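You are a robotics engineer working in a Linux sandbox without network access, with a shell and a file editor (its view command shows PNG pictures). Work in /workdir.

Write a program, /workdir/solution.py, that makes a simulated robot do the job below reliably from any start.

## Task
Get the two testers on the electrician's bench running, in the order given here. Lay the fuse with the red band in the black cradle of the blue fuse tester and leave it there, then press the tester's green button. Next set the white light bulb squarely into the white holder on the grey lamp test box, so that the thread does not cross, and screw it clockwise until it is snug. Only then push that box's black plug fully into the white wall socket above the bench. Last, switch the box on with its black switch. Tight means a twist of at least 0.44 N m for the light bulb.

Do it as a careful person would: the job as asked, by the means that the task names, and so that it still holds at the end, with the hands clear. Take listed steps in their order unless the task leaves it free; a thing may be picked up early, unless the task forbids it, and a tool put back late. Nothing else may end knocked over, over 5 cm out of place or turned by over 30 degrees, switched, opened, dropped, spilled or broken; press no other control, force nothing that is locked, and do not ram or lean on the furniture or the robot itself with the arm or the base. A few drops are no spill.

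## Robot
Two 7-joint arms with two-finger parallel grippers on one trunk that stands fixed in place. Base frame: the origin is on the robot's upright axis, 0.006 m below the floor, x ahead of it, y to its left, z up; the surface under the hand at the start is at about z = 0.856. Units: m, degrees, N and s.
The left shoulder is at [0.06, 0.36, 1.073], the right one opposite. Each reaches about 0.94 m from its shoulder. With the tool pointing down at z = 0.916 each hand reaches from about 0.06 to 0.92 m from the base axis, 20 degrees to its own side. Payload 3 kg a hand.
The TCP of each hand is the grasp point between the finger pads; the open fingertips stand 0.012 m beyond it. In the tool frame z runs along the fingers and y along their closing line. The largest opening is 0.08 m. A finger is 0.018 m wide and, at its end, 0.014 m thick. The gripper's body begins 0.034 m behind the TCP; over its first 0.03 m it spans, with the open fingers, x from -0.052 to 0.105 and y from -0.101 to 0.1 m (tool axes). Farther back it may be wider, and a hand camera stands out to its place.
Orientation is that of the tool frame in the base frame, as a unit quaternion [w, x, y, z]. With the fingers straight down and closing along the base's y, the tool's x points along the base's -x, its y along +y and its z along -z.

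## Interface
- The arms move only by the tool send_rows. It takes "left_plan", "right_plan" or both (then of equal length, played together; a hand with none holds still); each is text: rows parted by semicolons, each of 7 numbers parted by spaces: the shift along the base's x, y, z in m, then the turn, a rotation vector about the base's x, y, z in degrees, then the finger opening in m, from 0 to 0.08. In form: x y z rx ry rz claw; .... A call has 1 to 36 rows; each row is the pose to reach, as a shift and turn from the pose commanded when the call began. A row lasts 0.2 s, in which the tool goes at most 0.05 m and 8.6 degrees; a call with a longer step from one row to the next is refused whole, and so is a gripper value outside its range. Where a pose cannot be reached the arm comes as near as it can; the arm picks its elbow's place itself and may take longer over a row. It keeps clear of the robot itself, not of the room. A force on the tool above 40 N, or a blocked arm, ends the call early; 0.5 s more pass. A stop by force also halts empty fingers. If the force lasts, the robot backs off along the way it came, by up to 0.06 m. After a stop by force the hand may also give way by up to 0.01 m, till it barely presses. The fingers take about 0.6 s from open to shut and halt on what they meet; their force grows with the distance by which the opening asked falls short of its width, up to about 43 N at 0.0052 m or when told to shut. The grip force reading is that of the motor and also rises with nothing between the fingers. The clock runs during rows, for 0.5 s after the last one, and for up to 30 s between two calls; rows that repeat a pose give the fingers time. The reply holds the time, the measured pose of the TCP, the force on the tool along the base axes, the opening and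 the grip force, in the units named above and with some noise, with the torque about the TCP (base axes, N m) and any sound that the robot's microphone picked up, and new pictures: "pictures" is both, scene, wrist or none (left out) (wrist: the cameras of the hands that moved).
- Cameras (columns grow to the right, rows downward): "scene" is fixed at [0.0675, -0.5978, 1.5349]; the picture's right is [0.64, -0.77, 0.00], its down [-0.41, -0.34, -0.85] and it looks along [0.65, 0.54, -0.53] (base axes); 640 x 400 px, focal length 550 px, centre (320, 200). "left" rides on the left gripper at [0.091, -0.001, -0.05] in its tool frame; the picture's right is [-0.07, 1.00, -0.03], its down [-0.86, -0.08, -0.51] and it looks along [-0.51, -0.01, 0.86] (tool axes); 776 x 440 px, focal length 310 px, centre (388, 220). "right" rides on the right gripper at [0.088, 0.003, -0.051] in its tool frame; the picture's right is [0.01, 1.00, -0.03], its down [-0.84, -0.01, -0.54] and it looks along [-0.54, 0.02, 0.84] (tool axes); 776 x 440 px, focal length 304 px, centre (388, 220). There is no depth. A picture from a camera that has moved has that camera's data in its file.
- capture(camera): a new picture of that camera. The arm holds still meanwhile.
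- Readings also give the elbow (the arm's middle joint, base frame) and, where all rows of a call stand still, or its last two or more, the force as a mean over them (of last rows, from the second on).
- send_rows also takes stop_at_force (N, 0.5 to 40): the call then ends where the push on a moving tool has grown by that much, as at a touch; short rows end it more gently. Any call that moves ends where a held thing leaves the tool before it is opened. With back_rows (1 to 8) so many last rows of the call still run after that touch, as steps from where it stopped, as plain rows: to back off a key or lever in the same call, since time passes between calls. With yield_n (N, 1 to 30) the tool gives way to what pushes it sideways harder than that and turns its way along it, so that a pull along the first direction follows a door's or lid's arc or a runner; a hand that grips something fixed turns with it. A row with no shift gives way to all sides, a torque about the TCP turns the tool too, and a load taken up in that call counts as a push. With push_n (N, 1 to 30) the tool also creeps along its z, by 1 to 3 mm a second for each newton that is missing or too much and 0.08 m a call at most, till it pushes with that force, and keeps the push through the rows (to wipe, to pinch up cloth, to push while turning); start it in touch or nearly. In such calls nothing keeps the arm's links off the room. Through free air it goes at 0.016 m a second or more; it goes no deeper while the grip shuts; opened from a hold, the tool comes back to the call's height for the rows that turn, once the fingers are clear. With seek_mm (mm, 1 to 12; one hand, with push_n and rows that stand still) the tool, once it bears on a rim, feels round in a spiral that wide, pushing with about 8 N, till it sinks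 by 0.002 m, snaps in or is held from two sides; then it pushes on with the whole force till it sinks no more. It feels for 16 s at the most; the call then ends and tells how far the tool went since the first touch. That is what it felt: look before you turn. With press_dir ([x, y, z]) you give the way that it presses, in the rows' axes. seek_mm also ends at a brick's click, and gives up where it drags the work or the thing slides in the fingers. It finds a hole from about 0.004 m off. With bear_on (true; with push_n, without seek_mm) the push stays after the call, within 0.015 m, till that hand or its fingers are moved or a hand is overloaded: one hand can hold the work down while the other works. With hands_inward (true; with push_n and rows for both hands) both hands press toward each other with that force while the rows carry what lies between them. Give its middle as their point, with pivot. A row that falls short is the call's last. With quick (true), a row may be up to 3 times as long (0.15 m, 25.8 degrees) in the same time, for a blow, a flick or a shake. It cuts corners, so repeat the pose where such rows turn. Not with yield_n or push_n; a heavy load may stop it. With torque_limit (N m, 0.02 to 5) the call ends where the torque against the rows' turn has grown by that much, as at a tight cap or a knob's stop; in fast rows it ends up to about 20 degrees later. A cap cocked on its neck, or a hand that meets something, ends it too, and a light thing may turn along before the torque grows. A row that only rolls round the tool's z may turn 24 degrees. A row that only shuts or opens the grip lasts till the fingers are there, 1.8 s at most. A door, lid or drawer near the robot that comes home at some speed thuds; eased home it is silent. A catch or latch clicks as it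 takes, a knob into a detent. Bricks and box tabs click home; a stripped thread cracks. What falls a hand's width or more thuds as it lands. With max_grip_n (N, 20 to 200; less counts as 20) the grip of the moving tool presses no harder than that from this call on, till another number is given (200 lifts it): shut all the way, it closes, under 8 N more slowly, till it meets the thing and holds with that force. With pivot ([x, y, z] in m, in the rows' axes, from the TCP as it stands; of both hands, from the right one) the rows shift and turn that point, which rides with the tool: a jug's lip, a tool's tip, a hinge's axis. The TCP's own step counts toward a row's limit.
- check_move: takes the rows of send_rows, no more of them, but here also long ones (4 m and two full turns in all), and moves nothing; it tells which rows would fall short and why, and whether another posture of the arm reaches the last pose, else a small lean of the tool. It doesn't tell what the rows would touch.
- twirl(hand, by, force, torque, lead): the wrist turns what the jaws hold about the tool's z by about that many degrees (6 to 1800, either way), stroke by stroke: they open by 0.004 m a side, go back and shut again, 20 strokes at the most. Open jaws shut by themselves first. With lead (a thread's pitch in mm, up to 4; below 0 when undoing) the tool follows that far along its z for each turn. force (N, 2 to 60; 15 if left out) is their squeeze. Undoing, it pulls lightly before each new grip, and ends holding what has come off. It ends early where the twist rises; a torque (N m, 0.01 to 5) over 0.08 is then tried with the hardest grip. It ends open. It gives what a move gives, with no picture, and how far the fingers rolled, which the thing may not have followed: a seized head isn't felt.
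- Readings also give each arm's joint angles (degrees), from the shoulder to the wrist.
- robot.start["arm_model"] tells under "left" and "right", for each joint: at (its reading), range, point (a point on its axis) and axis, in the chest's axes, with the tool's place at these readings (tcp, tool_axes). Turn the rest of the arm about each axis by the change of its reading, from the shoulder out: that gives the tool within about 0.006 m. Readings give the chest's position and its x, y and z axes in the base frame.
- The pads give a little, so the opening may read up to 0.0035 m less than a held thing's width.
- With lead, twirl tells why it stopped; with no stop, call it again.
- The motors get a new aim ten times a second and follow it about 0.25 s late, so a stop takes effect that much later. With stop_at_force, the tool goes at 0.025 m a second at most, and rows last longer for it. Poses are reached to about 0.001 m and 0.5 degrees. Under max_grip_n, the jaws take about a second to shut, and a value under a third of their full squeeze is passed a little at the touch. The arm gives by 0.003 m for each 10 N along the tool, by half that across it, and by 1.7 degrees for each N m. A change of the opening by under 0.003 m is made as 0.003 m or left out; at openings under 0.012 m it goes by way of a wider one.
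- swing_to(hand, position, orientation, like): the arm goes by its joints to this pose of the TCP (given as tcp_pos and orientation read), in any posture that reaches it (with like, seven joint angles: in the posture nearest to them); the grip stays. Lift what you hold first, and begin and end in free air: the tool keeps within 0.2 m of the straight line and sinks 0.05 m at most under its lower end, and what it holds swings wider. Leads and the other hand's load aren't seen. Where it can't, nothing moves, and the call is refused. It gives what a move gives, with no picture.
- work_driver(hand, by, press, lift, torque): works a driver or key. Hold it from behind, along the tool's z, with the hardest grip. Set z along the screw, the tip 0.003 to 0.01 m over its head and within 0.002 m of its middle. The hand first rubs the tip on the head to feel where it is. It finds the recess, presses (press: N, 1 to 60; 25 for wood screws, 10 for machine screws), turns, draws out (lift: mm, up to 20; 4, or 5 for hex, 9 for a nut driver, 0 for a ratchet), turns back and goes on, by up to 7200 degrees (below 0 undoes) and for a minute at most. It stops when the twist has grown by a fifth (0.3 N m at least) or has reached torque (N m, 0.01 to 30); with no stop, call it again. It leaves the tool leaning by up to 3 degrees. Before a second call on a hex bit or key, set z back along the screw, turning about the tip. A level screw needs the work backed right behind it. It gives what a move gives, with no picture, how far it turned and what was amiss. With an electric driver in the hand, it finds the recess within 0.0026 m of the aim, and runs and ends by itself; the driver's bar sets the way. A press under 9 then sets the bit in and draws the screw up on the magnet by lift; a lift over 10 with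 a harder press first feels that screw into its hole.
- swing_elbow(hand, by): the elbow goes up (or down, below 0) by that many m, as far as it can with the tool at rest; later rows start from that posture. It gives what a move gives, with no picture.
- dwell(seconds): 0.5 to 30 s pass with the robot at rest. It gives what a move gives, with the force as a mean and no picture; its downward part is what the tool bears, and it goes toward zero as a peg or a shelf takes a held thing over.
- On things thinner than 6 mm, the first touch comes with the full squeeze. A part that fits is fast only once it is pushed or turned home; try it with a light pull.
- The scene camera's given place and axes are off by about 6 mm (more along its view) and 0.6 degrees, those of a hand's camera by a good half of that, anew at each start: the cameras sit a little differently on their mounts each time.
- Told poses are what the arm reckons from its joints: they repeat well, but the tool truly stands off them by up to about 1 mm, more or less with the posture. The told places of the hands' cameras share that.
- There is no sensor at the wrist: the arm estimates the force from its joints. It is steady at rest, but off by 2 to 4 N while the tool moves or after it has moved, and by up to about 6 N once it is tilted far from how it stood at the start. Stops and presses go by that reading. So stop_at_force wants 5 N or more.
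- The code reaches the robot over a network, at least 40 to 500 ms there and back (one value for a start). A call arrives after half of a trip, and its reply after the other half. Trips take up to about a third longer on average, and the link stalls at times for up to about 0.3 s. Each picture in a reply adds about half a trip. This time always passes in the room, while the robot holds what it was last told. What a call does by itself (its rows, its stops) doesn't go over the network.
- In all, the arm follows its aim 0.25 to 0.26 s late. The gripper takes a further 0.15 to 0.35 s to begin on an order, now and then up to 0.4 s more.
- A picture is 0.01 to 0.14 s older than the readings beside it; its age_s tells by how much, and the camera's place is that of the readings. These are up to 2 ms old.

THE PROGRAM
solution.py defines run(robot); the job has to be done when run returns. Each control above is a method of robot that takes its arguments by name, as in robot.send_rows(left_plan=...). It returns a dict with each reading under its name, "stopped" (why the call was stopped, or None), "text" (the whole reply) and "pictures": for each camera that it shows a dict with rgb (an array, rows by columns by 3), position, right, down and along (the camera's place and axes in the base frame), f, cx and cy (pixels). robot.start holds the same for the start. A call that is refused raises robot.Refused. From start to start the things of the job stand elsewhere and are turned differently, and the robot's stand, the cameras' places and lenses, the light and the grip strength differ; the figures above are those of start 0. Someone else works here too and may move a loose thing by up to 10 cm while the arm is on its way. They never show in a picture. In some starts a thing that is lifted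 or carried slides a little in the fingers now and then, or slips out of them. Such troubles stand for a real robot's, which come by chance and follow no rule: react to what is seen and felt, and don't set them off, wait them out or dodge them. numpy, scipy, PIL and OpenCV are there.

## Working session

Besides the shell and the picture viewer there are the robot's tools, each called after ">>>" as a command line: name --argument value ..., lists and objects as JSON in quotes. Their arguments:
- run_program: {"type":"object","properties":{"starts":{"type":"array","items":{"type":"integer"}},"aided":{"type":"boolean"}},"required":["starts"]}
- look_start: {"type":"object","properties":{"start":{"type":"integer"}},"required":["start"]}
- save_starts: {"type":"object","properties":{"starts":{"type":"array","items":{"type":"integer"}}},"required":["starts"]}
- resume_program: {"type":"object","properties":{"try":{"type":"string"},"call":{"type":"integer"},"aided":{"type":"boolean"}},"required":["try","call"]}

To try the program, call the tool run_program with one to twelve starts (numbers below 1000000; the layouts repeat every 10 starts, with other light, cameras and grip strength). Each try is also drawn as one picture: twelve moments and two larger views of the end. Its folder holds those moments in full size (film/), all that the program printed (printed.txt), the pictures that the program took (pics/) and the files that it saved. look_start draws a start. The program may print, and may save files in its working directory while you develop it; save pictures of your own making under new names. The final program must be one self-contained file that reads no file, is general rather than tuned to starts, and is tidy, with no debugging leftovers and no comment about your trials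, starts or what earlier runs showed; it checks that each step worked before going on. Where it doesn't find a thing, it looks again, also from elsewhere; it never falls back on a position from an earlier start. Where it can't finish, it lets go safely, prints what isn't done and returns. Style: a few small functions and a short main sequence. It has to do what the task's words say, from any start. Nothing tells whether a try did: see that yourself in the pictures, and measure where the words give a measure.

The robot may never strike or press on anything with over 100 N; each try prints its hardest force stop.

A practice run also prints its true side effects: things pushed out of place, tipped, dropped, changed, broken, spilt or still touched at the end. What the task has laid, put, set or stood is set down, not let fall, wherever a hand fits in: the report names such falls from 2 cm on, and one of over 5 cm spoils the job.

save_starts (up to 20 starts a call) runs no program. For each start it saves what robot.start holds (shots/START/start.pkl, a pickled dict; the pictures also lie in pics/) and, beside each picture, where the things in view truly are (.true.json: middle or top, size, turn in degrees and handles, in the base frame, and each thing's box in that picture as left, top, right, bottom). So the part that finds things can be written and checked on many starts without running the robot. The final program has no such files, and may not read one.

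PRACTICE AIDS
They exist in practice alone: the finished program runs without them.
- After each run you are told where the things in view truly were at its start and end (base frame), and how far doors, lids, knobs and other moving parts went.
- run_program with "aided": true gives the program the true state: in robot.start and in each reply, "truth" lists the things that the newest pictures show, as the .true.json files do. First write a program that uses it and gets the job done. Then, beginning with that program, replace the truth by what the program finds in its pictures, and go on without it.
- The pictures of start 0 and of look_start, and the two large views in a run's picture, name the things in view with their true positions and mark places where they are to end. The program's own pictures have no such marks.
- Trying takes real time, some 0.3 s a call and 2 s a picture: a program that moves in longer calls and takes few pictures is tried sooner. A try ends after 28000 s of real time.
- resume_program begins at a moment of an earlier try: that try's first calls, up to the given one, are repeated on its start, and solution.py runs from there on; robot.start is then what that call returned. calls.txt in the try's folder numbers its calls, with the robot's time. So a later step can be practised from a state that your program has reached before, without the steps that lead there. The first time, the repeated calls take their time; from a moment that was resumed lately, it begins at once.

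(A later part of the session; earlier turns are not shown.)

>>> run_program --starts '[131,136,138,137,130,132]' --aided true

```text
start 131: the program ran to its end; ended at 483 s after 261 calls; force stops 0; side effects: none; picture: runs/069_start131/film.png
truly, at the start (base frame, m): red fuse middle [0.589, 0.087, 0.861], turned 59.0 degrees; fuse cradle top [0.456, 0.269, 0.894], turned -94.0 degrees; fuse test button middle [0.538, 0.218, 0.898], slid to -0.0 (shut 0.0, open 0.004); lamp test box middle [0.752, -0.11, 0.9], turned -107.0 degrees; lamp test box plug middle [0.82, -0.34, 0.874], turned -61.0 degrees; lamp test box socket middle [0.857, -0.409, 1.022], turned -92.0 degrees; lamp test switch middle [0.659, -0.135, 0.882], turned to -0.0 degrees (shut 0.0, open 50.0); chocs drawer middle [0.787, 0.194, 1.375], slid to 0.0254 (shut 0.0, open 0.128); markers drawer middle [0.774, -0.206, 1.245], slid to 0.025 (shut 0.0, open 0.128); couplers drawer middle [0.784, 0.094, 1.245], slid to 0.0251 (shut 0.0, open 0.128); tails drawer middle [0.812, 0.193, 1.31], slid to 0.0 (shut 0.0, open 0.128); links packet middle [0.798, 0.293, 1.307], turned -96.0 degrees; ferrules drawer middle [0.784, 0.094, 1.44], slid to 0.0252 (shut 0.0, open 0.128); caps drawer middle [0.809, 0.093, 1.31], slid to 0.0 (shut 0.0, open 0.128); buttons drawer middle [0.812, 0.193, 1.245], slid to 0.0 (shut 0.0, open 0.128); lugs packet middle [0.798, 0.293, 1.372], turned -96.0 degrees
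truly, at the end (base frame, m): red fuse middle [0.457, 0.269, 0.903], turned 88.0 degrees; fuse cradle top [0.456, 0.269, 0.894], turned -94.0 degrees; fuse test button middle [0.538, 0.218, 0.898], slid to -0.0 (shut 0.0, open 0.004); lamp test box middle [0.752, -0.111, 0.9], turned -106.0 degrees; lamp test box plug middle [0.843, -0.409, 1.022], turned -92.0 degrees; lamp test box socket middle [0.857, -0.409, 1.022], turned -92.0 degrees; lamp test switch middle [0.659, -0.136, 0.893], turned to 49.9 degrees (shut 0.0, open 50.0); cable connector middle [0.39, -0.527, 0.862], turned -2.0 degrees; double socket plate middle [0.366, -0.292, 0.866], turned -91.0 degrees; cable connector middle [0.43, -0.531, 0.862], turned -61.0 degrees; double socket plate middle [0.367, -0.291, 0.857], turned -94.0 degrees; cable connector middle [0.365, -0.571, 0.862], turned 97.0 degrees; connectors bin middle [0.428, -0.575, 0.887], turned -92.0 degrees; voltage pen middle [0.47, 0.472, 0.861], turned -82.0 degrees; cable connector middle [0.413, -0.567, 0.862], turned 65.0 degrees; double socket plate middle [0.466, -0.295, 0.866], turned -90.0 degrees
truly, parts that move: fuse test button slides from 0 (shut) to 4 (open) mm: -0 at the start, -0 to 3.4 on the way, -0 at the end; lamp test switch turns from 0 (shut) to 50 (open) degrees: -0 at the start, -0 to 49.9 on the way, 49.9 at the end; chocs drawer slides from 0 (shut) to 128 (open) mm: 25.4 at the start, 25.4 to 25.4 on the way, 25.4 at the end; markers drawer slides from 0 (shut) to 128 (open) mm: 25 at the start, 25 to 25 on the way, 25 at the end; couplers drawer slides from 0 (shut) to 128 (open) mm: 25.1 at the start, 25.1 to 25.1 on the way, 25.1 at the end; tails drawer slides from 0 (shut) to 128 (open) mm: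 0 at the start, 0 to 0 on the way, 0 at the end; ferrules drawer slides from 0 (shut) to 128 (open) mm: 25.2 at the start, 25.2 to 25.2 on the way, 25.2 at the end; caps drawer slides from 0 (shut) to 128 (open) mm: 0 at the start, 0 to 0 on the way, 0 at the end

start 136: the program ran to its end; ended at 531 s after 248 calls; force stops 0; side effects: none; picture: runs/069_start136/film.png
truly, at the start (base frame, m): red fuse middle [0.531, 0.064, 0.863], turned 69.0 degrees; fuse cradle top [0.406, 0.227, 0.896], turned -95.0 degrees; fuse test button middle [0.486, 0.174, 0.9], slid to -0.0 (shut 0.0, open 0.004); lamp test box middle [0.674, -0.305, 0.902], turned 0.0 degrees; lamp test box plug middle [0.707, -0.44, 0.876], turned -90.0 degrees; lamp test box socket middle [0.8, -0.43, 1.024], turned -92.0 degrees; lamp test switch middle [0.724, -0.387, 0.884], turned to -0.0 degrees (shut 0.0, open 50.0); earths drawer middle [0.742, -0.228, 1.377], slid to 0.0 (shut 0.0, open 0.128); saddles drawer middle [0.742, -0.228, 1.312], slid to -0.0 (shut 0.0, open 0.128); clips drawer middle [0.742, -0.228, 1.442], slid to 0.0 (shut 0.0, open 0.128); markers drawer middle [0.742, -0.228, 1.247], slid to -0.0 (shut 0.0, open 0.128); pins packet middle [0.732, -0.028, 1.374], turned -96.0 degrees; markers packet middle [0.746, -0.214, 1.244], turned -94.0 degrees; ties packet middle [0.732, -0.028, 1.439], turned -96.0 degrees; cable connector middle [0.706, 0.152, 1.367], turned -108.0 degrees; bushes packet middle [0.732, -0.028, 1.244], turned -96.0 degrees
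truly, at the end (base frame, m): red fuse middle [0.407, 0.224, 0.905], turned -94.0 degrees; fuse cradle top [0.406, 0.227, 0.896], turned -95.0 degrees; fuse test button middle [0.487, 0.174, 0.9], slid to -0.0 (shut 0.0, open 0.004); lamp test box middle [0.653, -0.293, 0.902], turned -13.0 degrees; lamp test box plug middle [0.786, -0.43, 1.025], turned -92.0 degrees; lamp test box socket middle [0.8, -0.43, 1.024], turned -92.0 degrees; lamp test switch middle [0.684, -0.384, 0.895], turned to 50.0 degrees (shut 0.0, open 50.0); voltage pen middle [0.415, 0.452, 0.863], turned -82.0 degrees; double socket plate middle [0.309, -0.312, 0.868], turned -91.0 degrees; double socket plate middle [0.409, -0.316, 0.868], turned -90.0 degrees; light bulb middle [0.614, -0.284, 0.98], turned 53.0 degrees; cable connector middle [0.332, -0.548, 0.864], turned -2.0 degrees; double socket plate middle [0.31, -0.311, 0.859], turned -94.0 degrees; cable connector middle [0.373, -0.552, 0.864], turned -61.0 degrees; double socket plate middle [0.407, -0.314, 0.859], turned -94.0 degrees; connectors bin middle [0.371, -0.595, 0.889], turned -92.0 degrees
truly, parts that move: fuse test button slides from 0 (shut) to 4 (open) mm: -0 at the start, -0 to 3.2 on the way, -0 at the end; lamp test switch turns from 0 (shut) to 50 (open) degrees: -0 at the start, -0 to 50 on the way, 50 at the end; earths drawer slides from 0 (shut) to 128 (open) mm: 0 at the start, 0 to 0 on the way, 0 at the end; saddles drawer slides from 0 (shut) to 128 (open) mm: -0 at the start, -0 to -0 on the way, -0 at the end; clips drawer slides from 0 (shut) to 128 (open) mm: 0 at the start, 0 to 0 on the way, 0 at the end; markers drawer slides from 0 (shut) to 128 (open) mm: -0 at the start, -0 to -0 on the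 way, -0 at the end; glands drawer slides from 0 (shut) to 128 (open) mm: 25.1 at the start, 25.1 to 25.1 on the way, 25.1 at the end; studs drawer slides from 0 (shut) to 128 (open) mm: 0 at the start, 0 to 0 on the way, 0 at the end

start 138: the program crashed; ended at 553 s after 266 calls; force stops 0; side effects: none; picture: runs/069_start138/film.png
truly, at the start (base frame, m): red fuse middle [0.394, 0.106, 0.853], turned -7.0 degrees; fuse cradle top [0.51, 0.194, 0.886], turned -90.0 degrees; fuse test button middle [0.595, 0.148, 0.89], slid to -0.0 (shut 0.0, open 0.004); lamp test box middle [0.782, -0.413, 0.892], turned 8.0 degrees; lamp test box plug middle [0.891, -0.282, 0.866], turned 113.0 degrees; lamp test box socket middle [0.922, -0.467, 1.014], turned -92.0 degrees; lamp test switch middle [0.842, -0.488, 0.874], turned to -0.0 degrees (shut 0.0, open 50.0); caps drawer middle [0.875, 0.035, 1.302], slid to -0.0 (shut 0.0, open 0.128); blanks drawer middle [0.875, 0.035, 1.367], slid to 0.0 (shut 0.0, open 0.128); buttons drawer middle [0.853, 0.136, 1.237], slid to 0.0251 (shut 0.0, open 0.128); spares drawer middle [0.871, -0.065, 1.302], slid to -0.0 (shut 0.0, open 0.128); buttons packet middle [0.856, 0.135, 1.234], turned -92.0 degrees; couplers drawer middle [0.875, 0.035, 1.237], slid to 0.0 (shut 0.0, open 0.128); pins drawer middle [0.871, -0.065, 1.367], slid to 0.0 (shut 0.0, open 0.128); crimps drawer middle [0.843, -0.164, 1.302], slid to 0.025 (shut 0.0, open 0.128); bushes drawer middle [0.871, -0.065, 1.237], slid to 0.0 (shut 0.0, open 0.128)
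truly, at the end (base frame, m): red fuse middle [0.512, 0.191, 0.895], turned 85.0 degrees; fuse cradle top [0.51, 0.194, 0.886], turned -90.0 degrees; fuse test button middle [0.595, 0.148, 0.89], slid to -0.0 (shut 0.0, open 0.004); lamp test box middle [0.781, -0.413, 0.892], turned 7.0 degrees; lamp test box plug middle [0.908, -0.467, 1.015], turned -92.0 degrees; lamp test box socket middle [0.922, -0.467, 1.014], turned -92.0 degrees; lamp test switch middle [0.841, -0.488, 0.874], turned to -0.0 degrees (shut 0.0, open 50.0); light bulb middle [0.741, -0.418, 0.97], turned 78.0 degrees; lamp test box cord middle [0.917, -0.396, 0.924]; markers drawer middle [0.839, -0.264, 1.237], slid to 0.0252 (shut 0.0, open 0.128); double socket plate middle [0.531, -0.353, 0.858], turned -90.0 degrees; double socket plate middle [0.529, -0.351, 0.849], turned -94.0 degrees; saddles drawer middle [0.864, -0.265, 1.302], slid to -0.0 (shut 0.0, open 0.128); cable connector middle [0.555, -0.684, 0.854], turned -36.0 degrees; connectors bin middle [0.493, -0.632, 0.879], turned -92.0 degrees; lock rings drawer middle [0.868, -0.165, 1.237], slid to 0.0 (shut 0.0, open 0.128)
truly, parts that move: fuse test button slides from 0 (shut) to 4 (open) mm: -0 at the start, -0 to 3.7 on the way, -0 at the end; lamp test switch turns from 0 (shut) to 50 (open) degrees: -0 at the start, -0 to -0 on the way, -0 at the end; caps drawer slides from 0 (shut) to 128 (open) mm: -0 at the start, -0 to -0 on the way, -0 at the end; blanks drawer slides from 0 (shut) to 128 (open) mm: 0 at the start, 0 to 0 on the way, 0 at the end; buttons drawer slides from 0 (shut) to 128 (open) mm: 25.1 at the start, 25.1 to 25.1 on the way, 25.1 at the end; spares drawer slides from 0 (shut) to 128 (open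) mm: -0 at the start, -0 to -0 on the way, -0 at the end; couplers drawer slides from 0 (shut) to 128 (open) mm: 0 at the start, 0 to 0 on the way, 0 at the end; pins drawer slides from 0 (shut) to 128 (open) mm: 0 at the start, 0 to 0 on the way, 0 at the end
.   ],
       [ 0.   ,  0.   ,  1.   ,  0.   ],
       [ 0.   ,  0.   ,  0.   ,  1.   ]])), (0.095, array([[-0.9659, -0.2588,  0.    ,  0.    ],
       [ 0.2588, -0.9659,  0.    ,  0.    ],
       [ 0.    ,  0.    ,  1.    ,  0.    ],
       [ 0.    ,  0.    ,  0.    ,  1.    ]])), (0.095, array([[-1., -0.,  0.,  0.],
       [ 0., -1.,  0.,  0.],
       [ 0.,  0.,  1.,  0.],
       [ 0.,  0.,  0.,  1.]])), (0.095, array([[-0.9659,  0.2588,  0.    ,  0.    ],
       [-0.2588, -0.9659,  0.    ,  0.    ],
       [ 0.    ,  0.    ,  1.    ,  0.    ],
       [ 0.    ,  0.    ,  0.    ,  1.    ]])), (0.095, array([[-0.866,  0.5  ,  0.   ,  0.   ],
       [-0.5  , -0.866,  0.   ,  0.   ],
       [ 0.   ,  0.   ,  1.   ,  0.   ],
       [ 0.   ,  0.   ,  0.   ,  1.   ]])), (0.095, array([[-0.7071,  0.7071,  0.    ,  0.    ],
       [-0.7071, -0.7071,  0.    ,  0.    ],
       [ 0.    ,  0.    ,  1.    ,  0.    ],
       [ 0.    ,  0.    ,  0.    ,  1.    ]])), (0.095, array([[-0.5  ,  0.866,  0.   ,  0.   ],
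       [-0.866, -0.5  ,  0.   ,  0.   ],
       [ 0.   ,  0.   ,  1.   ,  0.   ],
       [ 0.   ,  0.   ,  0.   ,  1.   ]])), (0.095, array([[-0.2588,  0.9659,  0.    ,  0.    ],
       [-0.9659, -0.2588,  0.    ,  0.    ],
       [ 0.    ,  0.    ,  1.    ,  0.    ],
       [ 0.    ,  0.    ,  0.    ,  1.    ]])), (0.095, array([[-0.,  1.,  0.,  0.],
       [-1., -0.,  0.,  0.],
       [ 0.,  0.,  1.,  0.],
       [ 0.,  0.,  0.,  1.]])), (0.095, array([[ 0.2588,  0.9659,  0.    ,  0.    ],
       [-0.9659,  0.2588,  0.    ,  0.    ],
       [ 0.    ,  0.    ,  1.    ,  0.    ],
       [ 0.    ,  0.    ,  0.    ,  1.    ]])), (0.095, array([[ 0.5  ,  0.866,  0.   ,  0.   ],
       [-0.866,  0.5  ,  0.   ,  0.   ],
       [ 0.   ,  0.   ,  1.   ,  0.   ],
       [ 0.   ,  0.   ,  0.   ,  1.   ]])), (0.095, array([[ 0.7071,  0.7071,  0.    ,  0.    ],
       [-0.7071,  0.7071,  0.    ,  0.    ],
       [ 0.    ,  0.    ,  1.    ,  0.    ],
       [ 0.    ,  0.    ,  0.    ,  1.    ]])), (0.095, array([[ 0.866,  0.5  ,  0.   ,  0.   ],
       [-0.5  ,  0.866,  0.   ,  0.   ],
       [ 0.   ,  0.   ,  1.   ,  0.   ],
       [ 0.   ,  0.   ,  0.   ,  1.   ]])), (0.095, array([[ 0.9659,  0.2588,  0.    ,  0.    ],
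       [-0.2588,  0.9659,  0.    ,  0.    ],
       [ 0.    ,  0.    ,  1.    ,  0.    ],
       [ 0.    ,  0.    ,  0.    ,  1.    ]]))], slack=(10, 10, 3, 0, 0, 20), bulk=[((-60, -70, -95), (140, 70, -25)), ((-19, -19, -25), (19, 19, 0))], lookalike=0)

start 137: the program ran to its end; ended at 481 s after 267 calls; force stops 0; side effects: none; picture: runs/069_start137/film.png
truly, at the start (base frame, m): red fuse middle [0.395, 0.271, 0.868], turned 54.0 degrees; fuse cradle top [0.497, 0.288, 0.901], turned -86.0 degrees; fuse test button middle [0.585, 0.249, 0.905], slid to -0.0 (shut 0.0, open 0.004); lamp test box middle [0.842, -0.09, 0.907], turned -117.0 degrees; lamp test box plug middle [0.917, -0.258, 0.882], turned -13.0 degrees; lamp test box socket middle [0.963, -0.324, 1.029], turned -85.0 degrees; lamp test switch middle [0.746, -0.098, 0.888], turned to -0.0 degrees (shut 0.0, open 50.0); caps drawer middle [0.834, 0.168, 1.316], slid to 0.0253 (shut 0.0, open 0.128); spares drawer middle [0.841, 0.068, 1.316], slid to 0.0254 (shut 0.0, open 0.128); pins drawer middle [0.841, 0.068, 1.381], slid to 0.0254 (shut 0.0, open 0.128); ferrules drawer middle [0.834, 0.168, 1.446], slid to 0.0252 (shut 0.0, open 0.128); couplers drawer middle [0.859, 0.17, 1.251], slid to -0.0 (shut 0.0, open 0.128); blanks drawer middle [0.859, 0.17, 1.381], slid to 0.0 (shut 0.0, open 0.128); ties drawer middle [0.842, 0.068, 1.446], slid to 0.0251 (shut 0.0, open 0.128); sleeving drawer middle [0.826, 0.267, 1.446], slid to 0.0251 (shut 0.0, open 0.128); tails drawer middle [0.851, 0.269, 1.316], slid to 0.0 (shut 0.0, open 0.128)
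truly, at the end (base frame, m): red fuse middle [0.489, 0.288, 0.909], turned 93.0 degrees; fuse cradle top [0.497, 0.288, 0.901], turned -86.0 degrees; fuse test button middle [0.585, 0.249, 0.905], slid to -0.0 (shut 0.0, open 0.004); lamp test box middle [0.863, -0.18, 0.907], turned -94.0 degrees; lamp test box plug middle [0.949, -0.325, 1.029], turned -85.0 degrees; lamp test box socket middle [0.963, -0.324, 1.029], turned -85.0 degrees; lamp test switch middle [0.777, -0.224, 0.9], turned to 50.0 degrees (shut 0.0, open 50.0); voltage pen middle [0.48, 0.509, 0.868], turned -75.0 degrees; cable connector middle [0.512, -0.494, 0.869], turned 5.0 degrees; double socket plate middle [0.461, -0.262, 0.873], turned -84.0 degrees; cable connector middle [0.492, -0.539, 0.869], turned 103.0 degrees; double socket plate middle [0.462, -0.261, 0.864], turned -88.0 degrees; fuse tester middle [0.537, 0.29, 0.885], turned -86.0 degrees; cable connector middle [0.552, -0.493, 0.869], turned -54.0 degrees; cable connector middle [0.486, -0.591, 0.869], turned -171.0 degrees; cable connector middle [0.539, -0.53, 0.869], turned 71.0 degrees
truly, parts that move: fuse test button slides from 0 (shut) to 4 (open) mm: -0 at the start, -0 to 3.2 on the way, -0 at the end; lamp test switch turns from 0 (shut) to 50 (open) degrees: -0 at the start, -0 to 50 on the way, 50 at the end; caps drawer slides from 0 (shut) to 128 (open) mm: 25.3 at the start, 25.3 to 25.3 on the way, 25.3 at the end; spares drawer slides from 0 (shut) to 128 (open) mm: 25.4 at the start, 25.4 to 25.4 on the way, 25.4 at the end; pins drawer slides from 0 (shut) to 128 (open) mm: 25.4 at the start, 25.4 to 25.4 on the way, 25.4 at the end; ferrules drawer slides from 0 (shut) to 128 (open) mm: 25.2 at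 the start, 25.2 to 25.2 on the way, 25.2 at the end; couplers drawer slides from 0 (shut) to 128 (open) mm: -0 at the start, -0 to -0 on the way, -0 at the end; blanks drawer slides from 0 (shut) to 128 (open) mm: 0 at the start, 0 to 0 on the way, 0 at the end

start 130: the program ran to its end; ended at 455 s after 232 calls; force stops 1, the hardest at 46 N; side effects: none; picture: runs/069_start130/film.png
truly, at the start (base frame, m): red fuse middle [0.608, 0.108, 0.853], turned 1.0 degrees; fuse cradle top [0.451, 0.264, 0.886], turned -84.0 degrees; fuse test button middle [0.54, 0.228, 0.89], slid to -0.0 (shut 0.0, open 0.004); lamp test box middle [0.749, -0.134, 0.892], turned 7.0 degrees; lamp test box plug middle [0.778, -0.368, 0.866], turned 152.0 degrees; lamp test box socket middle [0.96, -0.333, 1.014], turned -83.0 degrees; lamp test switch middle [0.808, -0.21, 0.873], turned to -0.0 degrees (shut 0.0, open 50.0); tails drawer middle [0.823, 0.254, 1.301], slid to 0.0 (shut 0.0, open 0.128); couplers drawer middle [0.81, 0.152, 1.236], slid to 0.0255 (shut 0.0, open 0.128); blanks drawer middle [0.835, 0.155, 1.366], slid to 0.0 (shut 0.0, open 0.128); caps drawer middle [0.835, 0.155, 1.301], slid to -0.0 (shut 0.0, open 0.128); buttons drawer middle [0.823, 0.254, 1.236], slid to 0.0 (shut 0.0, open 0.128); couplers packet middle [0.833, 0.155, 1.234], turned -79.0 degrees; labels packet middle [0.794, 0.352, 1.234], turned -87.0 degrees; labels drawer middle [0.811, 0.354, 1.236], slid to -0.0 (shut 0.0, open 0.128); buttons packet middle [0.855, 0.262, 1.234], turned -82.0 degrees
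truly, at the end (base frame, m): red fuse middle [0.452, 0.269, 0.894], turned -86.0 degrees; fuse cradle top [0.451, 0.264, 0.886], turned -84.0 degrees; fuse test button middle [0.54, 0.228, 0.89], slid to -0.0 (shut 0.0, open 0.004); lamp test box middle [0.748, -0.135, 0.892], turned 6.0 degrees; lamp test box plug middle [0.946, -0.335, 1.014], turned -82.0 degrees; lamp test box socket middle [0.96, -0.333, 1.014], turned -83.0 degrees; lamp test switch middle [0.806, -0.212, 0.885], turned to 50.0 degrees (shut 0.0, open 50.0); voltage pen middle [0.443, 0.478, 0.853], turned -73.0 degrees; double socket plate middle [0.46, -0.298, 0.858], turned -85.0 degrees; double socket plate middle [0.461, -0.297, 0.849], turned -88.0 degrees; fuse tester middle [0.491, 0.268, 0.87], turned -84.0 degrees; cable connector middle [0.517, -0.522, 0.854], turned 7.0 degrees
truly, parts that move: fuse test button slides from 0 (shut) to 4 (open) mm: -0 at the start, -0 to 2.9 on the way, -0 at the end; lamp test switch turns from 0 (shut) to 50 (open) degrees: -0 at the start, -0 to 50 on the way, 50 at the end; tails drawer slides from 0 (shut) to 128 (open) mm: 0 at the start, 0 to 0 on the way, 0 at the end; couplers drawer slides from 0 (shut) to 128 (open) mm: 25.5 at the start, 25.5 to 25.5 on the way, 25.5 at the end; blanks drawer slides from 0 (shut) to 128 (open) mm: 0 at the start, 0 to 0 on the way, 0 at the end; caps drawer slides from 0 (shut) to 128 (open) mm: -0 at the start, -0 to -0 on the way, -0 at the end; buttons drawer slides from 0 (shut) to 128 (open) mm: 0 at the start, 0 to 0 on the way, 0 at the end; labels drawer slides from 0 (shut) to 128 (open) mm: -0 at the start, -0 to -0 on the way, -0 at the end

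start 132: the program ran to its end; ended at 431 s after 227 calls; force stops 1, the hardest at 45 N; side effects: fuse was pushed out of place; picture: runs/069_start132/film.png
truly, at the start (base frame, m): red fuse middle [0.366, 0.012, 0.868], turned -167.0 degrees; fuse cradle top [0.525, 0.158, 0.901], turned -90.0 degrees; fuse test button middle [0.61, 0.112, 0.905], slid to -0.0 (shut 0.0, open 0.004); lamp test box middle [0.674, -0.438, 0.907], turned -178.0 degrees; lamp test box plug middle [0.743, -0.711, 0.881], turned -141.0 degrees; lamp test box socket middle [0.872, -0.539, 1.029], turned -96.0 degrees; lamp test switch middle [0.621, -0.357, 0.889], turned to -0.0 degrees (shut 0.0, open 50.0); earths drawer middle [0.803, -0.331, 1.381], slid to 0.0254 (shut 0.0, open 0.128); saddles drawer middle [0.828, -0.334, 1.316], slid to -0.0 (shut 0.0, open 0.128); earths packet middle [0.825, -0.334, 1.379], turned -92.0 degrees; markers drawer middle [0.828, -0.334, 1.251], slid to -0.0 (shut 0.0, open 0.128); clips drawer middle [0.828, -0.334, 1.446], slid to 0.0 (shut 0.0, open 0.128); crimps drawer middle [0.813, -0.232, 1.316], slid to 0.0251 (shut 0.0, open 0.128); crimps packet middle [0.816, -0.232, 1.314], turned -96.0 degrees
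truly, at the end (base frame, m): red fuse middle [0.366, 0.012, 0.868], turned -167.0 degrees; fuse cradle top [0.525, 0.158, 0.901], turned -90.0 degrees; fuse test button middle [0.61, 0.112, 0.905], slid to -0.0 (shut 0.0, open 0.004); lamp test box middle [0.7, -0.438, 0.907], turned -165.0 degrees; lamp test box plug middle [0.859, -0.538, 1.029], turned -96.0 degrees; lamp test box socket middle [0.872, -0.539, 1.029], turned -96.0 degrees; lamp test switch middle [0.63, -0.371, 0.9], turned to 50.0 degrees (shut 0.0, open 50.0); double socket plate middle [0.39, -0.389, 0.873], turned -95.0 degrees; double socket plate middle [0.391, -0.388, 0.864], turned -98.0 degrees; double socket plate middle [0.493, -0.395, 0.873], turned -91.0 degrees; double socket plate middle [0.491, -0.394, 0.864], turned -95.0 degrees; single back box middle [0.393, -0.224, 0.877], turned -89.0 degrees; cable connector middle [0.398, -0.626, 0.869], turned -6.0 degrees; voltage pen middle [0.547, 0.366, 0.868], turned -86.0 degrees; cable connector middle [0.438, -0.632, 0.869], turned -64.0 degrees; single back box middle [0.491, -0.236, 0.877], turned -98.0 degrees
truly, parts that move: fuse test button slides from 0 (shut) to 4 (open) mm: -0 at the start, -0 to 2.5 on the way, -0 at the end; lamp test switch turns from 0 (shut) to 50 (open) degrees: -0 at the start, -0 to 50 on the way, 50 at the end; earths drawer slides from 0 (shut) to 128 (open) mm: 25.4 at the start, 25.4 to 25.4 on the way, 25.4 at the end; saddles drawer slides from 0 (shut) to 128 (open) mm: -0 at the start, -0 to -0 on the way, -0 at the end; markers drawer slides from 0 (shut) to 128 (open) mm: -0 at the start, -0 to -0 on the way, -0 at the end; clips drawer slides from 0 (shut) to 128 (open) mm: 0 at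 the start, 0 to 0 on the way, 0 at the end; crimps drawer slides from 0 (shut) to 128 (open) mm: 25.1 at the start, 25.1 to 25.1 on the way, 25.1 at the end; lock rings drawer slides from 0 (shut) to 128 (open) mm: 0 at the start, 0 to 0 on the way, 0 at the end
```

```bash
cd /workdir && grep -n -A30 'Traceback' runs/069_start138/printed.txt | cut -c1-200 | head -50; tail -5 runs/069_start138/printed.txt | cut -c1-300; echo ------; grep -v '^\[' runs/069_start132/printed.txt | head -70 | cut -c1-200
```

```text
1:Traceback (most recent call last):
2-  File "<frozen runpy>", line 203, in _run_module_as_main
3-  File "<frozen runpy>", line 88, in _run_code
6-  File "solution.py", line 1567, in run
7-    try: _run2(robot)
8-         ~~~~~^^^^^^^
9-  File "solution.py", line 1491, in run
10-    try: _run(SPY)
11-         ~~~~^^^^^
12-  File "solution.py", line 1449, in run
13-    trouble = persist(step, bench)
14-  File "solution.py", line 1437, in persist
15-    return step(bench)
16-  File "solution.py", line 1516, in g
17-    r=f(*a,**k)
18-  File "solution.py", line 1417, in switch_on
19-    if lit():
20-       ~~~^^
21-  File "solution.py", line 1414, in lit
22-    bulb = place(bench.frames[BOX] @ HOLDER)
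23-                 ~~~~~~~~~~~~^^^^^
24-KeyError: Thing(name='lamp test box', shape=<<run_path>.Shape object at 0x7f0aa11f1e10>, grain=0.015, rests=[(0.095, array([[1., 0., 0., 0.],
25-       [0., 1., 0., 0.],
26-       [0., 0., 1., 0.],
27-       [0., 0., 0., 1.]])), (0.095, array([[ 0.9659, -0.2588,  0.    ,  0.    ],
28-       [ 0.2588,  0.9659,  0.    ,  0.    ],
29-       [ 0.    ,  0.    ,  1.    ,  0.    ],
30-       [ 0.    ,  0.    ,  0.    ,  1.    ]])), (0.095, array([[ 0.866, -0.5  ,  0.   ,  0.   ],
31-       [ 0.5  ,  0.866,  0.   ,  0.   ],
       [ 0.   ,  0.   ,  1.   ,  0.   ],
       [ 0.   ,  0.   ,  0.   ,  1.   ]])), (0.095, array([[ 0.9659,  0.2588,  0.    ,  0.    ],
       [-0.2588,  0.9659,  0.    ,  0.    ],
       [ 0.    ,  0.    ,  1.    ,  0.    ],
       [ 0.    ,  0.    ,  0.    ,  1.    ]]))], slack=(10, 10, 3, 0, 0, 20), bulk=[((-60, -70, -95), (140, 70, -25)), ((-19, -19, -25), (19, 19, 0))], lookalike=0)
------
```

```bash
cd /workdir && cat dev/src/d_bench.py
```

```text
# ---------------------------------------------------------------- the bench

# Blocks to keep clear of, from the bench top below the socket: x into the wall, y to the left.
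FURNITURE = {
    "bench": ((-0.58, -0.35, -0.5), (0.05, 0.97, 0)),
    "back wall": ((0.04, -1, -1), (1, 2, 2)),
    "side wall": ((-2, -1.5, -1), (1, -0.39, 2)),
    "drawer cabinet": ((-0.185, 0.14, 0.35), (0.1, 0.76, 0.64)),
    "parts bin": ((-0.52, -0.265, 0), (-0.31, -0.1, 0.072)),
    "socket plates": ((-0.54, 0.015, 0), (-0.325, 0.185, 0.02)),
    "back boxes": ((-0.54, 0.22, 0), (-0.357, 0.406, 0.035)),
    "junction boxes": ((-0.16, 0.464, 0), (0.05, 0.74, 0.028)),
    "tape rolls": ((-0.205, 0.745, 0), (0.05, 0.97, 0.04)),
}
TRUNK = ((-0.3, -0.25, 0), (0.12, 0.25, 1.2))
LOOKOUTS = {"left": [(-0.35, 0.57), (-0.25, 0.4), (-0.45, 0.7)], "right": [(-0.2, 0.2), (-0.15, -0.05), (-0.25, 0.35)]}


class Bench:
    """What is known of the workplace. One arm works at it while the other one rests."""

    def __init__(self, robot):
        self.arm, self.idle = Arm(robot, "right"), Arm(robot, "left")
        self.mishaps = Failed, robot.Refused
        self.lookouts = {side: cycle(spots) for side, spots in LOOKOUTS.items()}
        self.ground = None
        self.frames = {}
        self.margin = 0.003
        self.missed = defaultdict(list)
        self.screwed = 0

    def use(self, side):
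        if self.arm.side != side:
            self.park()
            self.arm, self.idle = self.idle, self.arm
        return self.arm

    def park(self):
        self.begin([Option(0, [rest_pose(self.arm)])])

    def furniture(self, *without):
        return [(self.ground, *corners) for name, corners in FURNITURE.items() if name not in without]

    def blocks(self, *without):
        """All that the arm has to keep clear of, the given things left out."""
        limbs = self.idle.body([self.idle.joints])[0, :, :3]
        blocks = [(UPRIGHT, *TRUNK), (UPRIGHT, limbs.min(0) - 0.07, limbs.max(0) + 0.07)]
        blocks += self.furniture(*without)
        return blocks + [(frame, *MM * np.array(corners)) for thing, frame in self.frames.items()
                         if thing not in without for corners in thing.bulk]

    def begin(self, options, *without, **demands):
        """Choose one of the options, in which the given things may be touched, and swing to its first pose."""
        option, posture = self.arm.choose(options, self.blocks(*without), **demands)
        self.swing_to(posture)
        if not self.arm.load and option.opening != self.arm.opening:
            self.arm.grip(option.opening)
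        return option

    def swing_to(self, posture):
        """Swing to a posture: close to things or low over the bench only near the ends, and within the cord's reach."""
        def measure(postures):
            spheres = arm.body(postures)
            return arm.chain.forward(postures)[7], gaps(spheres, blocks).T, (spheres @ BOTTOM).min(1)

        def lack(postures, rigour):
            tools, room, height = measure(postures)
            away = rigour * length(place(tools[:, None] - ends))
            least_room = np.min(end_room.min(0) - 0.001 + 0.12 * away, 1, initial=0.03)
            least_height = np.min(end_height - 0.02 * (1 - rigour ** 2) + away / 2, 1, initial=self.ground[2, 3] + 0.15)
            lacks = [*least_room - room, (least_height - height) / 3]
            if load is PLUG:
                lacks.append(self.cord_strain(tools @ inverse(grip), ends @ inverse(grip), rigour))
            return length(np.maximum(0, lacks).T)

        arm, (load, grip) = self.arm, self.arm.load or (None, None)
        blocks = self.blocks(load)
        ends, end_room, end_height = measure([arm.joints, posture])
        arm.swing(joint_line(arm.route(posture, lack), 0.45 if load else 0.9))

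    def cord_strain(self, plugs, reached, rigour=0):
        """By how much these frames of the plug might overstretch the cord, given some that it does reach."""
        span = partial(cord_span, self.frames[BOX])
        return span(plugs) - max(CORD_LENGTH - 0.09 * rigour, *span(reached) + 0.004)

    def allows(self, plan, frames=(), margin=0.003):
        """Whether a plan could be made with this margin, if things had these other frames."""
        imagined = copy(self)
        imagined.frames, imagined.margin = self.frames | dict(frames), margin
        try:
            plan(imagined)
        except Blocked:
            return False
        return True

    def look_at(self, target, distance, pitch, count, *without):
        """Pictures of a place from different sides."""
        tools = {(side, rise, far): pose(target) @ lean(side, pitch + rise) @ stand_off(distance + far)
                 for side, rise, far in product(range(-75, 91, 15), range(-15, 46, 15), (0, 0.05, 0.1))}
        eyes = {key: apply(tool, CAMERA) - target for key, tool in tools.items()}
        blocks, views = self.blocks(*without), []
        hidden = {key: clearance(balls(target + np.outer(np.linspace(0.25, 1, 16), eye)), blocks) < 0.02
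                  for key, eye in eyes.items()}
        for _ in range(count):
            options = []
            for (side, rise, far), tool in tools.items():
                apart = min([55] + [angle(eyes[side, rise, far], place(view.camera) - target) for view in views])
                cost = abs(side + 20) / 90 + abs(rise) / 40 + 12 * far - apart / 20 + 4 * hidden[side, rise, far]
                options.append(Option(cost, [tool]))
            self.begin(options, wanted=0.04)
            views.append(self.arm.look())
        return views

    def notice(self, things, views, middle, reach):
        """Note where the pictures show these things, within reach of a place; amid clutter only if beyond doubt."""
        def in_the_open(frame):
            return clearance(balls([place(frame)]), self.furniture("bench")) > 0.004

        middle = apply(inverse(self.ground), middle)[:2]
        low, high = np.clip([middle - reach, middle + reach], (-0.55, -0.3), (-0.02, 0.92))
        for thing in things:
            known = [self.frames.pop(thing)] if thing in self.frames else []
            guesses = [*known, *filter(in_the_open, thing.guesses(views, self.ground, low, high))]
            match = guesses and thing.fit(views, guesses)
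            if guesses and thing is PLUG and reach < 0.1:  # its cord may hold it any way up
                match = thing.fit(views, [match.frame @ pose(axes=axes) for axes in ALL_WAYS_UP])
            if match and match.score() > (thing.lookalike if in_the_open(match.frame) else 1.1):
                self.frames[thing] = match.frame

    def survey(self, *things):
        """Look over the arm's side of the bench till these things are found."""
        for _ in LOOKOUTS[self.arm.side]:
            missing = [thing for thing in things if thing not in self.frames]
            if missing:
                middle = apply(self.ground, (*next(self.lookouts[self.arm.side]), 0.1))
                self.notice(missing, self.look_at(middle, 0.33, 0, 2), middle, 0.28)

    def locate(self, thing, pitch=0, count=2, beside=()):
        """Find a thing and measure from close by where it is, and which other things lie beside it."""
        for _ in range(3):
            self.survey(thing)
            if thing in self.frames:
                middle = place(self.frames[thing])
                self.notice([thing, *beside], self.look_at(middle, 0.2, pitch, count, thing), middle, 0.057)
                if thing in self.frames and length(place(self.frames[thing]) - middle) < 0.04:
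                    return self.frames[thing]
        raise Failed(f"the {thing.name} is nowhere to be seen")

    def confirm(self, thing, view):
        """A thing's frame as corrected by one more picture, which has to show it still there."""
        match = thing.shape.fit(self.frames[thing], [view], np.minimum(thing.slack, (2, 2, 1, 0.5, 0.5, 1)), 14)
        if match.support < 0.25:
            raise Failed(f"the {thing.name} is no longer where it was")
        return match.frame


def rest_pose(arm):
    return shift(0.34, 0.42 if arm.side == "left" else -0.42, 1.25) @ lean(0, 15)


def stand_off(distance):
    """The tool's shift from a place that its camera sees from this distance, clear of the fingers."""
    return shift(*distance * np.array([0.42, 0, -0.91]) - CAMERA)


# ---------------------------------------------------------------- carrying

def raised(frame, by):
    return shift(z=by) @ frame


def grips_from(frame, headings, pitches, opening, back=0.05, cost=0):
    """Ways to bring the fingers round a frame's origin."""
    holds = [(frame @ lean(side, pitch), cost + abs(pitch) / 40) for side, pitch in product(headings, pitches)]
    return [Option(cost, [hold @ shift(z=-back), hold], opening, hold) for hold, cost in holds]


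def with_leeway(grips, offsets=((0, 0, 0),), skews=((0, 0, 0),)):
    """Each grip's variants with the hand a little off and askew, the plainest first."""
    changes = sorted(((length(offset) / 0.008) ** 2 + length(skew) / 8, offset, skew)
                     for offset, skew in product(offsets, skews))
    return [[Option(cost + extra, pose(offset) @ poses @ turn(*skew), opening, pose(offset) @ hold @ turn(*skew))
             for extra, offset, skew in changes] for cost, poses, opening, hold, _ in grips]


def corner_grips(side, cost):
    """Ways to take the plug across two of its corners."""
    return with_leeway(grips_from(shift(z=0.004), (side, side + 180), PITCHES, 0.074, cost=cost),
                       [(0, 0, 0), (0, 0, 0.007)], product((0, -7, 7), [0], [0]))


def end_grips(side, cost):
    """Ways to take the plug by its ends, beside the sleeve; the fingers come in sideways and push a cord aside."""
    grips = []
    for pitch, roll in product(range(-35, 41, 5), (0, 180)):
        spots = turn(z=side) @ shift(0.0165, 0, 0.003 + pitch / 6000) @ [shift(0.014, 0, 0.012), UPRIGHT]
        beside, hold = spots @ lean(0, pitch, roll)
        grips.append([Option(cost + abs(pitch) / 40, [beside @ shift(z=-0.04), beside, hold], 0.052, hold)])
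    return grips


def squared(hold):
    """What becomes of a skewed hold on the plug's sides once the squeeze has set them flat against the pads."""
    skew = np.degrees(np.cross(hold[:3, 1], (np.sign(hold[0, 1]), 0, 0)))
    return pose(place(hold), (turn(*skew) @ hold)[:3, :3]) if length(skew) < 20 else hold


PITCHES = range(-50, 51, 10)
FUSE_GRIPS = with_leeway(grips_from(shift(z=0.007), (0, 180), PITCHES, 0.028)
                         + grips_from(shift(z=0.007), (90, 270), PITCHES, 0.06, cost=1))
BULB_GRIPS = with_leeway(grips_from(UPRIGHT, range(0, 360, 30), range(0, 71, 10), 0.08, 0.07))
LYING_BULB_GRIPS = with_leeway(
    grip for (z, opening), spin in product([(-0.01, 0.068), (-0.069, 0.036)], range(0, 360, 8))
    for grip in grips_from(turn(z=spin) @ shift(0.005, 0, z) @ turn(y=90), (0, 180), range(-45, 46, 15), opening))
LYING_PLUG_GRIPS = with_leeway(grip for tilt in (-120, -90, -75, -60, 60, 75, 90, 120)
                               for grip in grips_from(turn(y=tilt) @ shift(z=0.02), (0, 180), [0], 0.052, cost=8))
SIDE_GRIPS = with_leeway(grips_from(shift(z=0.004), (90, 270), range(-60, 61, 10), 0.05),
                         product([0], (0, -0.012, 0.012), (0, 0.007)),
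                         [*product((0, -7, 7), [0], (0, -10, 10)), (-14, 0, 0), (14, 0, 0)])


@dataclass
class Errand:
    """A thing to be taken with one of the grips and brought to its place by one of the ways in."""
    thing: Thing
    grips: list
    ways: list

    def way_out(self, bench, tool, hold):
        """Lift; a plug beside the switch is then drawn past it and away, or its cord might raise the lever."""
        lifted, lever = raised(tool, 0.012), bench.frames[BOX] @ SWITCH
        sleeve, spots = apply(lifted @ inverse(hold), SLEEVE), apply(lever, [(-0.05, -0.07, 0), (-0.04, -0.11, 0)])
        if self.thing is PLUG and length(sleeve - apply(lever, (0, -0.03, 0))) < 0.1:
            return [lifted, *(pose((spot - sleeve) * (1, 1, 0)) @ lifted for spot in spots)]
        return [lifted]

    def risk(self, bench, hold):
        """A cost for a grip that comes in along the cord, or is much like one that has missed."""
        palm, *others = place([hold, *bench.missed[self.thing]] @ shift(z=-0.05))
        along_cord = 2500 * min(0, palm[1]) ** 2 if self.thing is PLUG else 0
        return along_cord + sum(max(0, 4 - 130 * length(palm - other)) for other in others)

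    def free_grips(self, bench):
        """Those variants of the grips that leave the hand more room than the plainer ones."""
        frame, blocks = bench.frames[self.thing], bench.blocks(self.thing)
        for variants in self.grips:
            widest = -1
            for grip in variants:
                gap = hand_clearance(frame @ grip.poses, grip.opening, blocks)
                if gap > max(widest + 0.001, bench.margin):
                    yield grip._replace(cost=grip.cost + self.risk(bench, grip.hold), poses=frame @ grip.poses)
                widest = max(widest, gap)
                if not -0.03 < widest < 0.015:
                    break

    def options(self, bench):
        for cost, poses, opening, hold, _ in self.free_grips(bench):
            poses = [*poses, *self.way_out(bench, poses[-1], hold)]
            for way in self.ways:
                settled = way.poses[::-1] @ squared(hold) if self.thing is PLUG else []
                yield Option(cost + way.cost, poses, opening, hold, [*way.poses @ hold, *settled])

    def plan(self, bench, dearest=np.inf):
        blocks = bench.blocks(self.thing)
        bench.arm.choose(self.options(bench), blocks, patience=0, dearest=dearest, margin=bench.margin)

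    def plan_plainly(self, bench):
        least = min(variants[0].cost for variants in self.grips)
        plain = [variants[:4] for variants in self.grips if variants[0].cost < least + 2]
        replace(self, grips=plain).plan(bench, least + LONG_WAY)

    def fetch(self, bench, once_lifted=lambda bench: None):
        """Pick the thing up and carry it."""
        arm, thing, way = bench.arm, self.thing, bench.begin(self.options(bench), self.thing)
        via, goal = bench.confirm(thing, arm.look()) @ [inverse(bench.frames[thing]) @ way.poses[1], way.hold]
        bench.missed[thing].append(way.hold)  # till it has proved to hold
        if arm.feel(goal, 9, via) and length(place(goal - arm.tool)) > 0.005:
            raise Failed(f"something is in the way of the {thing.name}")
        arm.grip(0)
        arm.load = thing, way.hold
        arm.move(*self.way_out(bench, arm.aim, way.hold), step=0.005)
        once_lifted(bench)
        way_in = self.carry(bench)
        bench.missed[thing].pop()
        return way_in

    def carry(self, bench):
        """Swing the thing to the start of the best way in, anew if it turns in the fingers, and return that way."""
        arm = bench.arm
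        check_load(arm)
        for margin in (-0.002, -0.012, -0.012):
            grip = arm.load[1]
            options = [Option(way.cost, way.poses @ grip, arm.width + 0.01) for way in self.ways]
            if self.thing is PLUG:
                unwind(bench, arm.choose(options, bench.blocks(PLUG), margin=margin)[1])
            way = bench.begin(options, self.thing, margin=margin)
            check_load(arm)
            if length(difference(grip, arm.load[1])[1]) < 8:
                break
        return way.poses @ inverse(grip)


def check_load(arm, play=1):
    """See how the load sits between the fingers; return its match and the picture with it blanked out."""
    (thing, grip), view = arm.load, arm.look()
    if arm.width < 0.012:
        raise Failed(f"the {thing.name} is not in the hand")
    match = thing.fit_in_hand(view, arm.tool, squared(grip) if thing is PLUG and arm.width < 0.0368 else grip, play)
    arm.load = thing, inverse(match.frame) @ arm.tool
    view.hide(apply(match.frame, thing.shape.samples[:, :3]))
    return match, view


def insert(bench, target, seat, short, seek=False):
    """Ease the load along its axis into a seat on the target, trying round it while it stops too short."""
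    arm, seat = bench.arm, inverse(bench.frames[target]) @ seat
    for tried, aside in enumerate([(0, 0, 0), (0, 0, 0), *lathe([(0.005 if seek else 0.002, 0)], 6)]):
        match, view = check_load(arm)
        if match.support < 0.22:
            raise Failed(f"the {arm.load[0].name} sits askew in the hand")
        seen = bench.confirm(target, view)  # less exact, but a try may have moved the target
        goal = (seen if tried else bench.frames[target]) @ seat @ pose(aside)
        arm.move(goal @ shift(z=0.026) @ arm.load[1], step=0.005, degrees=3)
        touched = arm.feel(goal @ shift(z=-0.0075) @ arm.load[1], 6)
        if seek:
            arm.push([arm.aim] * 2, -goal[:3, 2], 12, seek_mm=6)
            check_load(arm, play=3)
        reached = inverse(goal) @ arm.tool @ inverse(arm.load[1])
        if touched and reached[2, 3] < short and reached[2, 2] > 0.98:
            return
        arm.move(goal @ shift(z=0.028 - reached[2, 3]) @ reached @ arm.load[1], step=0.005)
    raise Failed(f"the {arm.load[0].name} does not go into the {target.name}")


def let_go(bench):
    thing, grip = bench.arm.load
    bench.frames[thing], bench.arm.load = bench.arm.tool @ inverse(grip), None
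    withdraw(bench, thing)


def withdraw(bench, *without):
    """Open the fingers a little and draw them back from what they were at."""
    arm, options = bench.arm, []
    arm.grip(min(0.08, arm.width + 0.016))
    for back, up in product((0.07, 0.05, 0.03), (0, 0.02, -0.02)):
        end = raised(arm.aim @ shift(z=-back), up)
        room = min(0.04, clearance(balls([place(end)]), bench.blocks()))
        options.append(Option(10 * abs(up) - 20 * back - 200 * room, [end], arm.width))
    try:
        way, _ = arm.choose(options, bench.blocks(*without), from_here=True, margin=-0.003, wanted=0.01)
        arm.move(*way.poses, step=0.015)
    except Blocked:
        arm.feel(arm.aim @ shift(z=-0.04), 10)


def press(bench, thing, spot, pitches, forces, sound):
    """Push with shut fingers on a spot of a thing, harder each time till the sound comes; tell whether it did."""
    arm, frame, spot = bench.arm, bench.frames[thing], raised(spot, 0.012)
    way = bench.begin(grips_from(frame @ spot, range(0, 360, 30), pitches, 0, 0.035), thing)
    frame, touch = bench.confirm(thing, arm.look()), inverse(frame) @ way.poses[1]
    arm.move(frame @ raised(touch, 0.012), step=0.01)
    arm.sounds = ""
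    for force in forces:
        if sound not in arm.sounds:
            arm.feel(frame @ raised(touch, -0.024), force)
    arm.move(frame @ raised(touch, 0.012), way.poses[0], step=0.01)
    return sound in arm.sounds


# ---------------------------------------------------------------- making way

def cord_span(box, plugs):
    """How much cord it takes from the box to frames of the plug, round the box's corner if need be."""
    x, y, z = (place(inverse(box) @ plugs @ pose(SLEEVE)) - CORD).T
    corner = np.copysign(0.08, y) * np.clip(np.minimum(-x, 0.08 - z) / 0.04, 0, 1)
    return np.abs(corner) + np.sqrt(x ** 2 + (y - corner) ** 2 + z ** 2)


def bearing(bench, plug):
    """By how many degrees a frame of the plug has to turn for its sleeve to face where the cord leaves the box."""
    return heading(apply(turn(z=90) @ inverse(plug) @ bench.frames[BOX], CORD))


def shed_the_cord(bench):
    """Turn the lifted plug to face the box, no farther from it than now, so that a cord across it slides off."""
    arm, away, outlet = bench.arm, bearing(bench, bench.frames[PLUG]), apply(bench.frames[BOX], CORD)
    if abs(away) < 70 or arm.width < 0.039:
        return
    out, blocks, options = place(bench.frames[PLUG]) - outlet, bench.blocks(PLUG), []
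    for side, rise, roll in product(range(-60, 61, 20), (25, 40, 55, 70), range(-60, 61, 30)):
        plug = pose(outlet) @ turn(z=heading(out) + side - 90) @ turn(x=rise) @ shift(y=length(out)) @ turn(y=roll)
        tool = plug @ turn(z=np.copysign(abs(away) - 80, -away)) @ arm.load[1]
        if clearance(swept(PLUG.surface(), line([arm.aim, tool]) @ inverse(arm.load[1])), blocks) > 0.008:
            options.append(Option((abs(side) + rise / 2 + abs(roll)) / 60, [tool], arm.width))
    with suppress(Blocked):
        arm.move(*arm.choose(options, blocks, from_here=True, margin=-0.002)[0].poses, step=0.01, degrees=5)


def unwind(bench, posture):
    """If the hand has to turn the long way to a posture, let it do so while it points along the plug's slack cord."""
    arm, outlet, options = bench.arm, pose(apply(bench.frames[BOX], CORD)), []
    if arm.chain.winding(*arm.joints) @ arm.chain.winding(*posture) > 0:
        return
    for side, pitch, roll, far in product(range(-90, 91, 45), (10, 30, 50), range(0, 360, 30), (0.12, 0.16)):
        tools = outlet @ lean(side, pitch, roll) @ shift(z=-far) @ [turn(z=more) for more in (0, 140, 280)]
        options += [Option(pitch / 40 + 50 * (far - 0.12), poses, arm.width) for poses in (tools, tools[::-1])]
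    arm.move(*bench.begin(options, dearest=LONG_WAY).poses)


def open_places(bench, thing, reach=1, degrees=0, upright=True):
    """Frames near its present one in which a thing could rest freely, upright or else as now; the handiest first."""
    frame, blocks, spheres, ends = bench.frames[thing], bench.blocks(thing, "bench"), thing.surface(), []
    rest = turn(z=heading(frame[:, 0])) if upright else pose(axes=frame[:3, :3])
    height = -apply(rest, thing.shape.samples[:, :3])[:, 2].min()
    spots = apply(bench.ground, lattice((-0.27, -0.2, height), (-0.06, 0.8, height), 0.03))
    for spot, more in product(spots[length(spots - place(frame)) < reach], range(-degrees, degrees + 1, 15)):
        end = pose(spot) @ turn(z=more) @ rest
        gap = clearance(swept(spheres, [end]), blocks)
        if gap > 0.015:
            ends.append((60 * length(spot - place(frame)) ** 2 + abs(more) / 60 + 0.4 / (gap + 0.02), end))
    return [end for _, end in sorted(ends, key=itemgetter(0))]


def ways_down(ends):
    return [Option(rank / 4, [raised(end, 0.02), raised(end, 0.005)]) for rank, end in enumerate(ends)]


def set_down(bench):
    bench.arm.feel(raised(bench.arm.aim, -0.026), 6)
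    let_go(bench)


def make_way(bench, errand, thing, grips, places):
    """While an errand is blocked, move the thing to where it is not, if possible even if the thing springs back."""
    def works(end):
        return bench.allows(errand.plan_plainly, {thing: end}, 0.008)

    def doubts(end):
        short = line([end, bench.frames[thing]], 0.01, 4)
        spares = [short[len(short) // 6], short[len(short) // 3], end @ turn(z=15), end @ turn(z=-15)]
        return sum(not works(spare) for spare in spares)

    side = bench.arm.side
    for _ in range(3):
        if bench.allows(errand.plan):
            return
        ends = sorted(islice(filter(works, places()), 12), key=doubts)
        bench.use("right")
        Errand(thing, grips, ways_down(ends)).fetch(bench)
        set_down(bench)
        bench.locate(thing, 10, 3)
        bench.use(side)


def recover(bench):
    """After a mishap, put back what the hand holds and draw it back."""
    arm = bench.arm
    if arm.load:
        arm.grip(0)
    if arm.load and arm.width > 0.012:
        thing = arm.load[0]
        with suppress(Blocked):
            Errand(thing, [], ways_down([bench.frames[thing], *open_places(bench, thing, 0.1, 90)])).carry(bench)
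        set_down(bench)
    arm.load = None
    if arm.opening < arm.width - 0.005 or bench.frames and clearance(balls([place(arm.tool)]), bench.blocks()) < 0.03:
        withdraw(bench, FUSE, BULB, PLUG)
```

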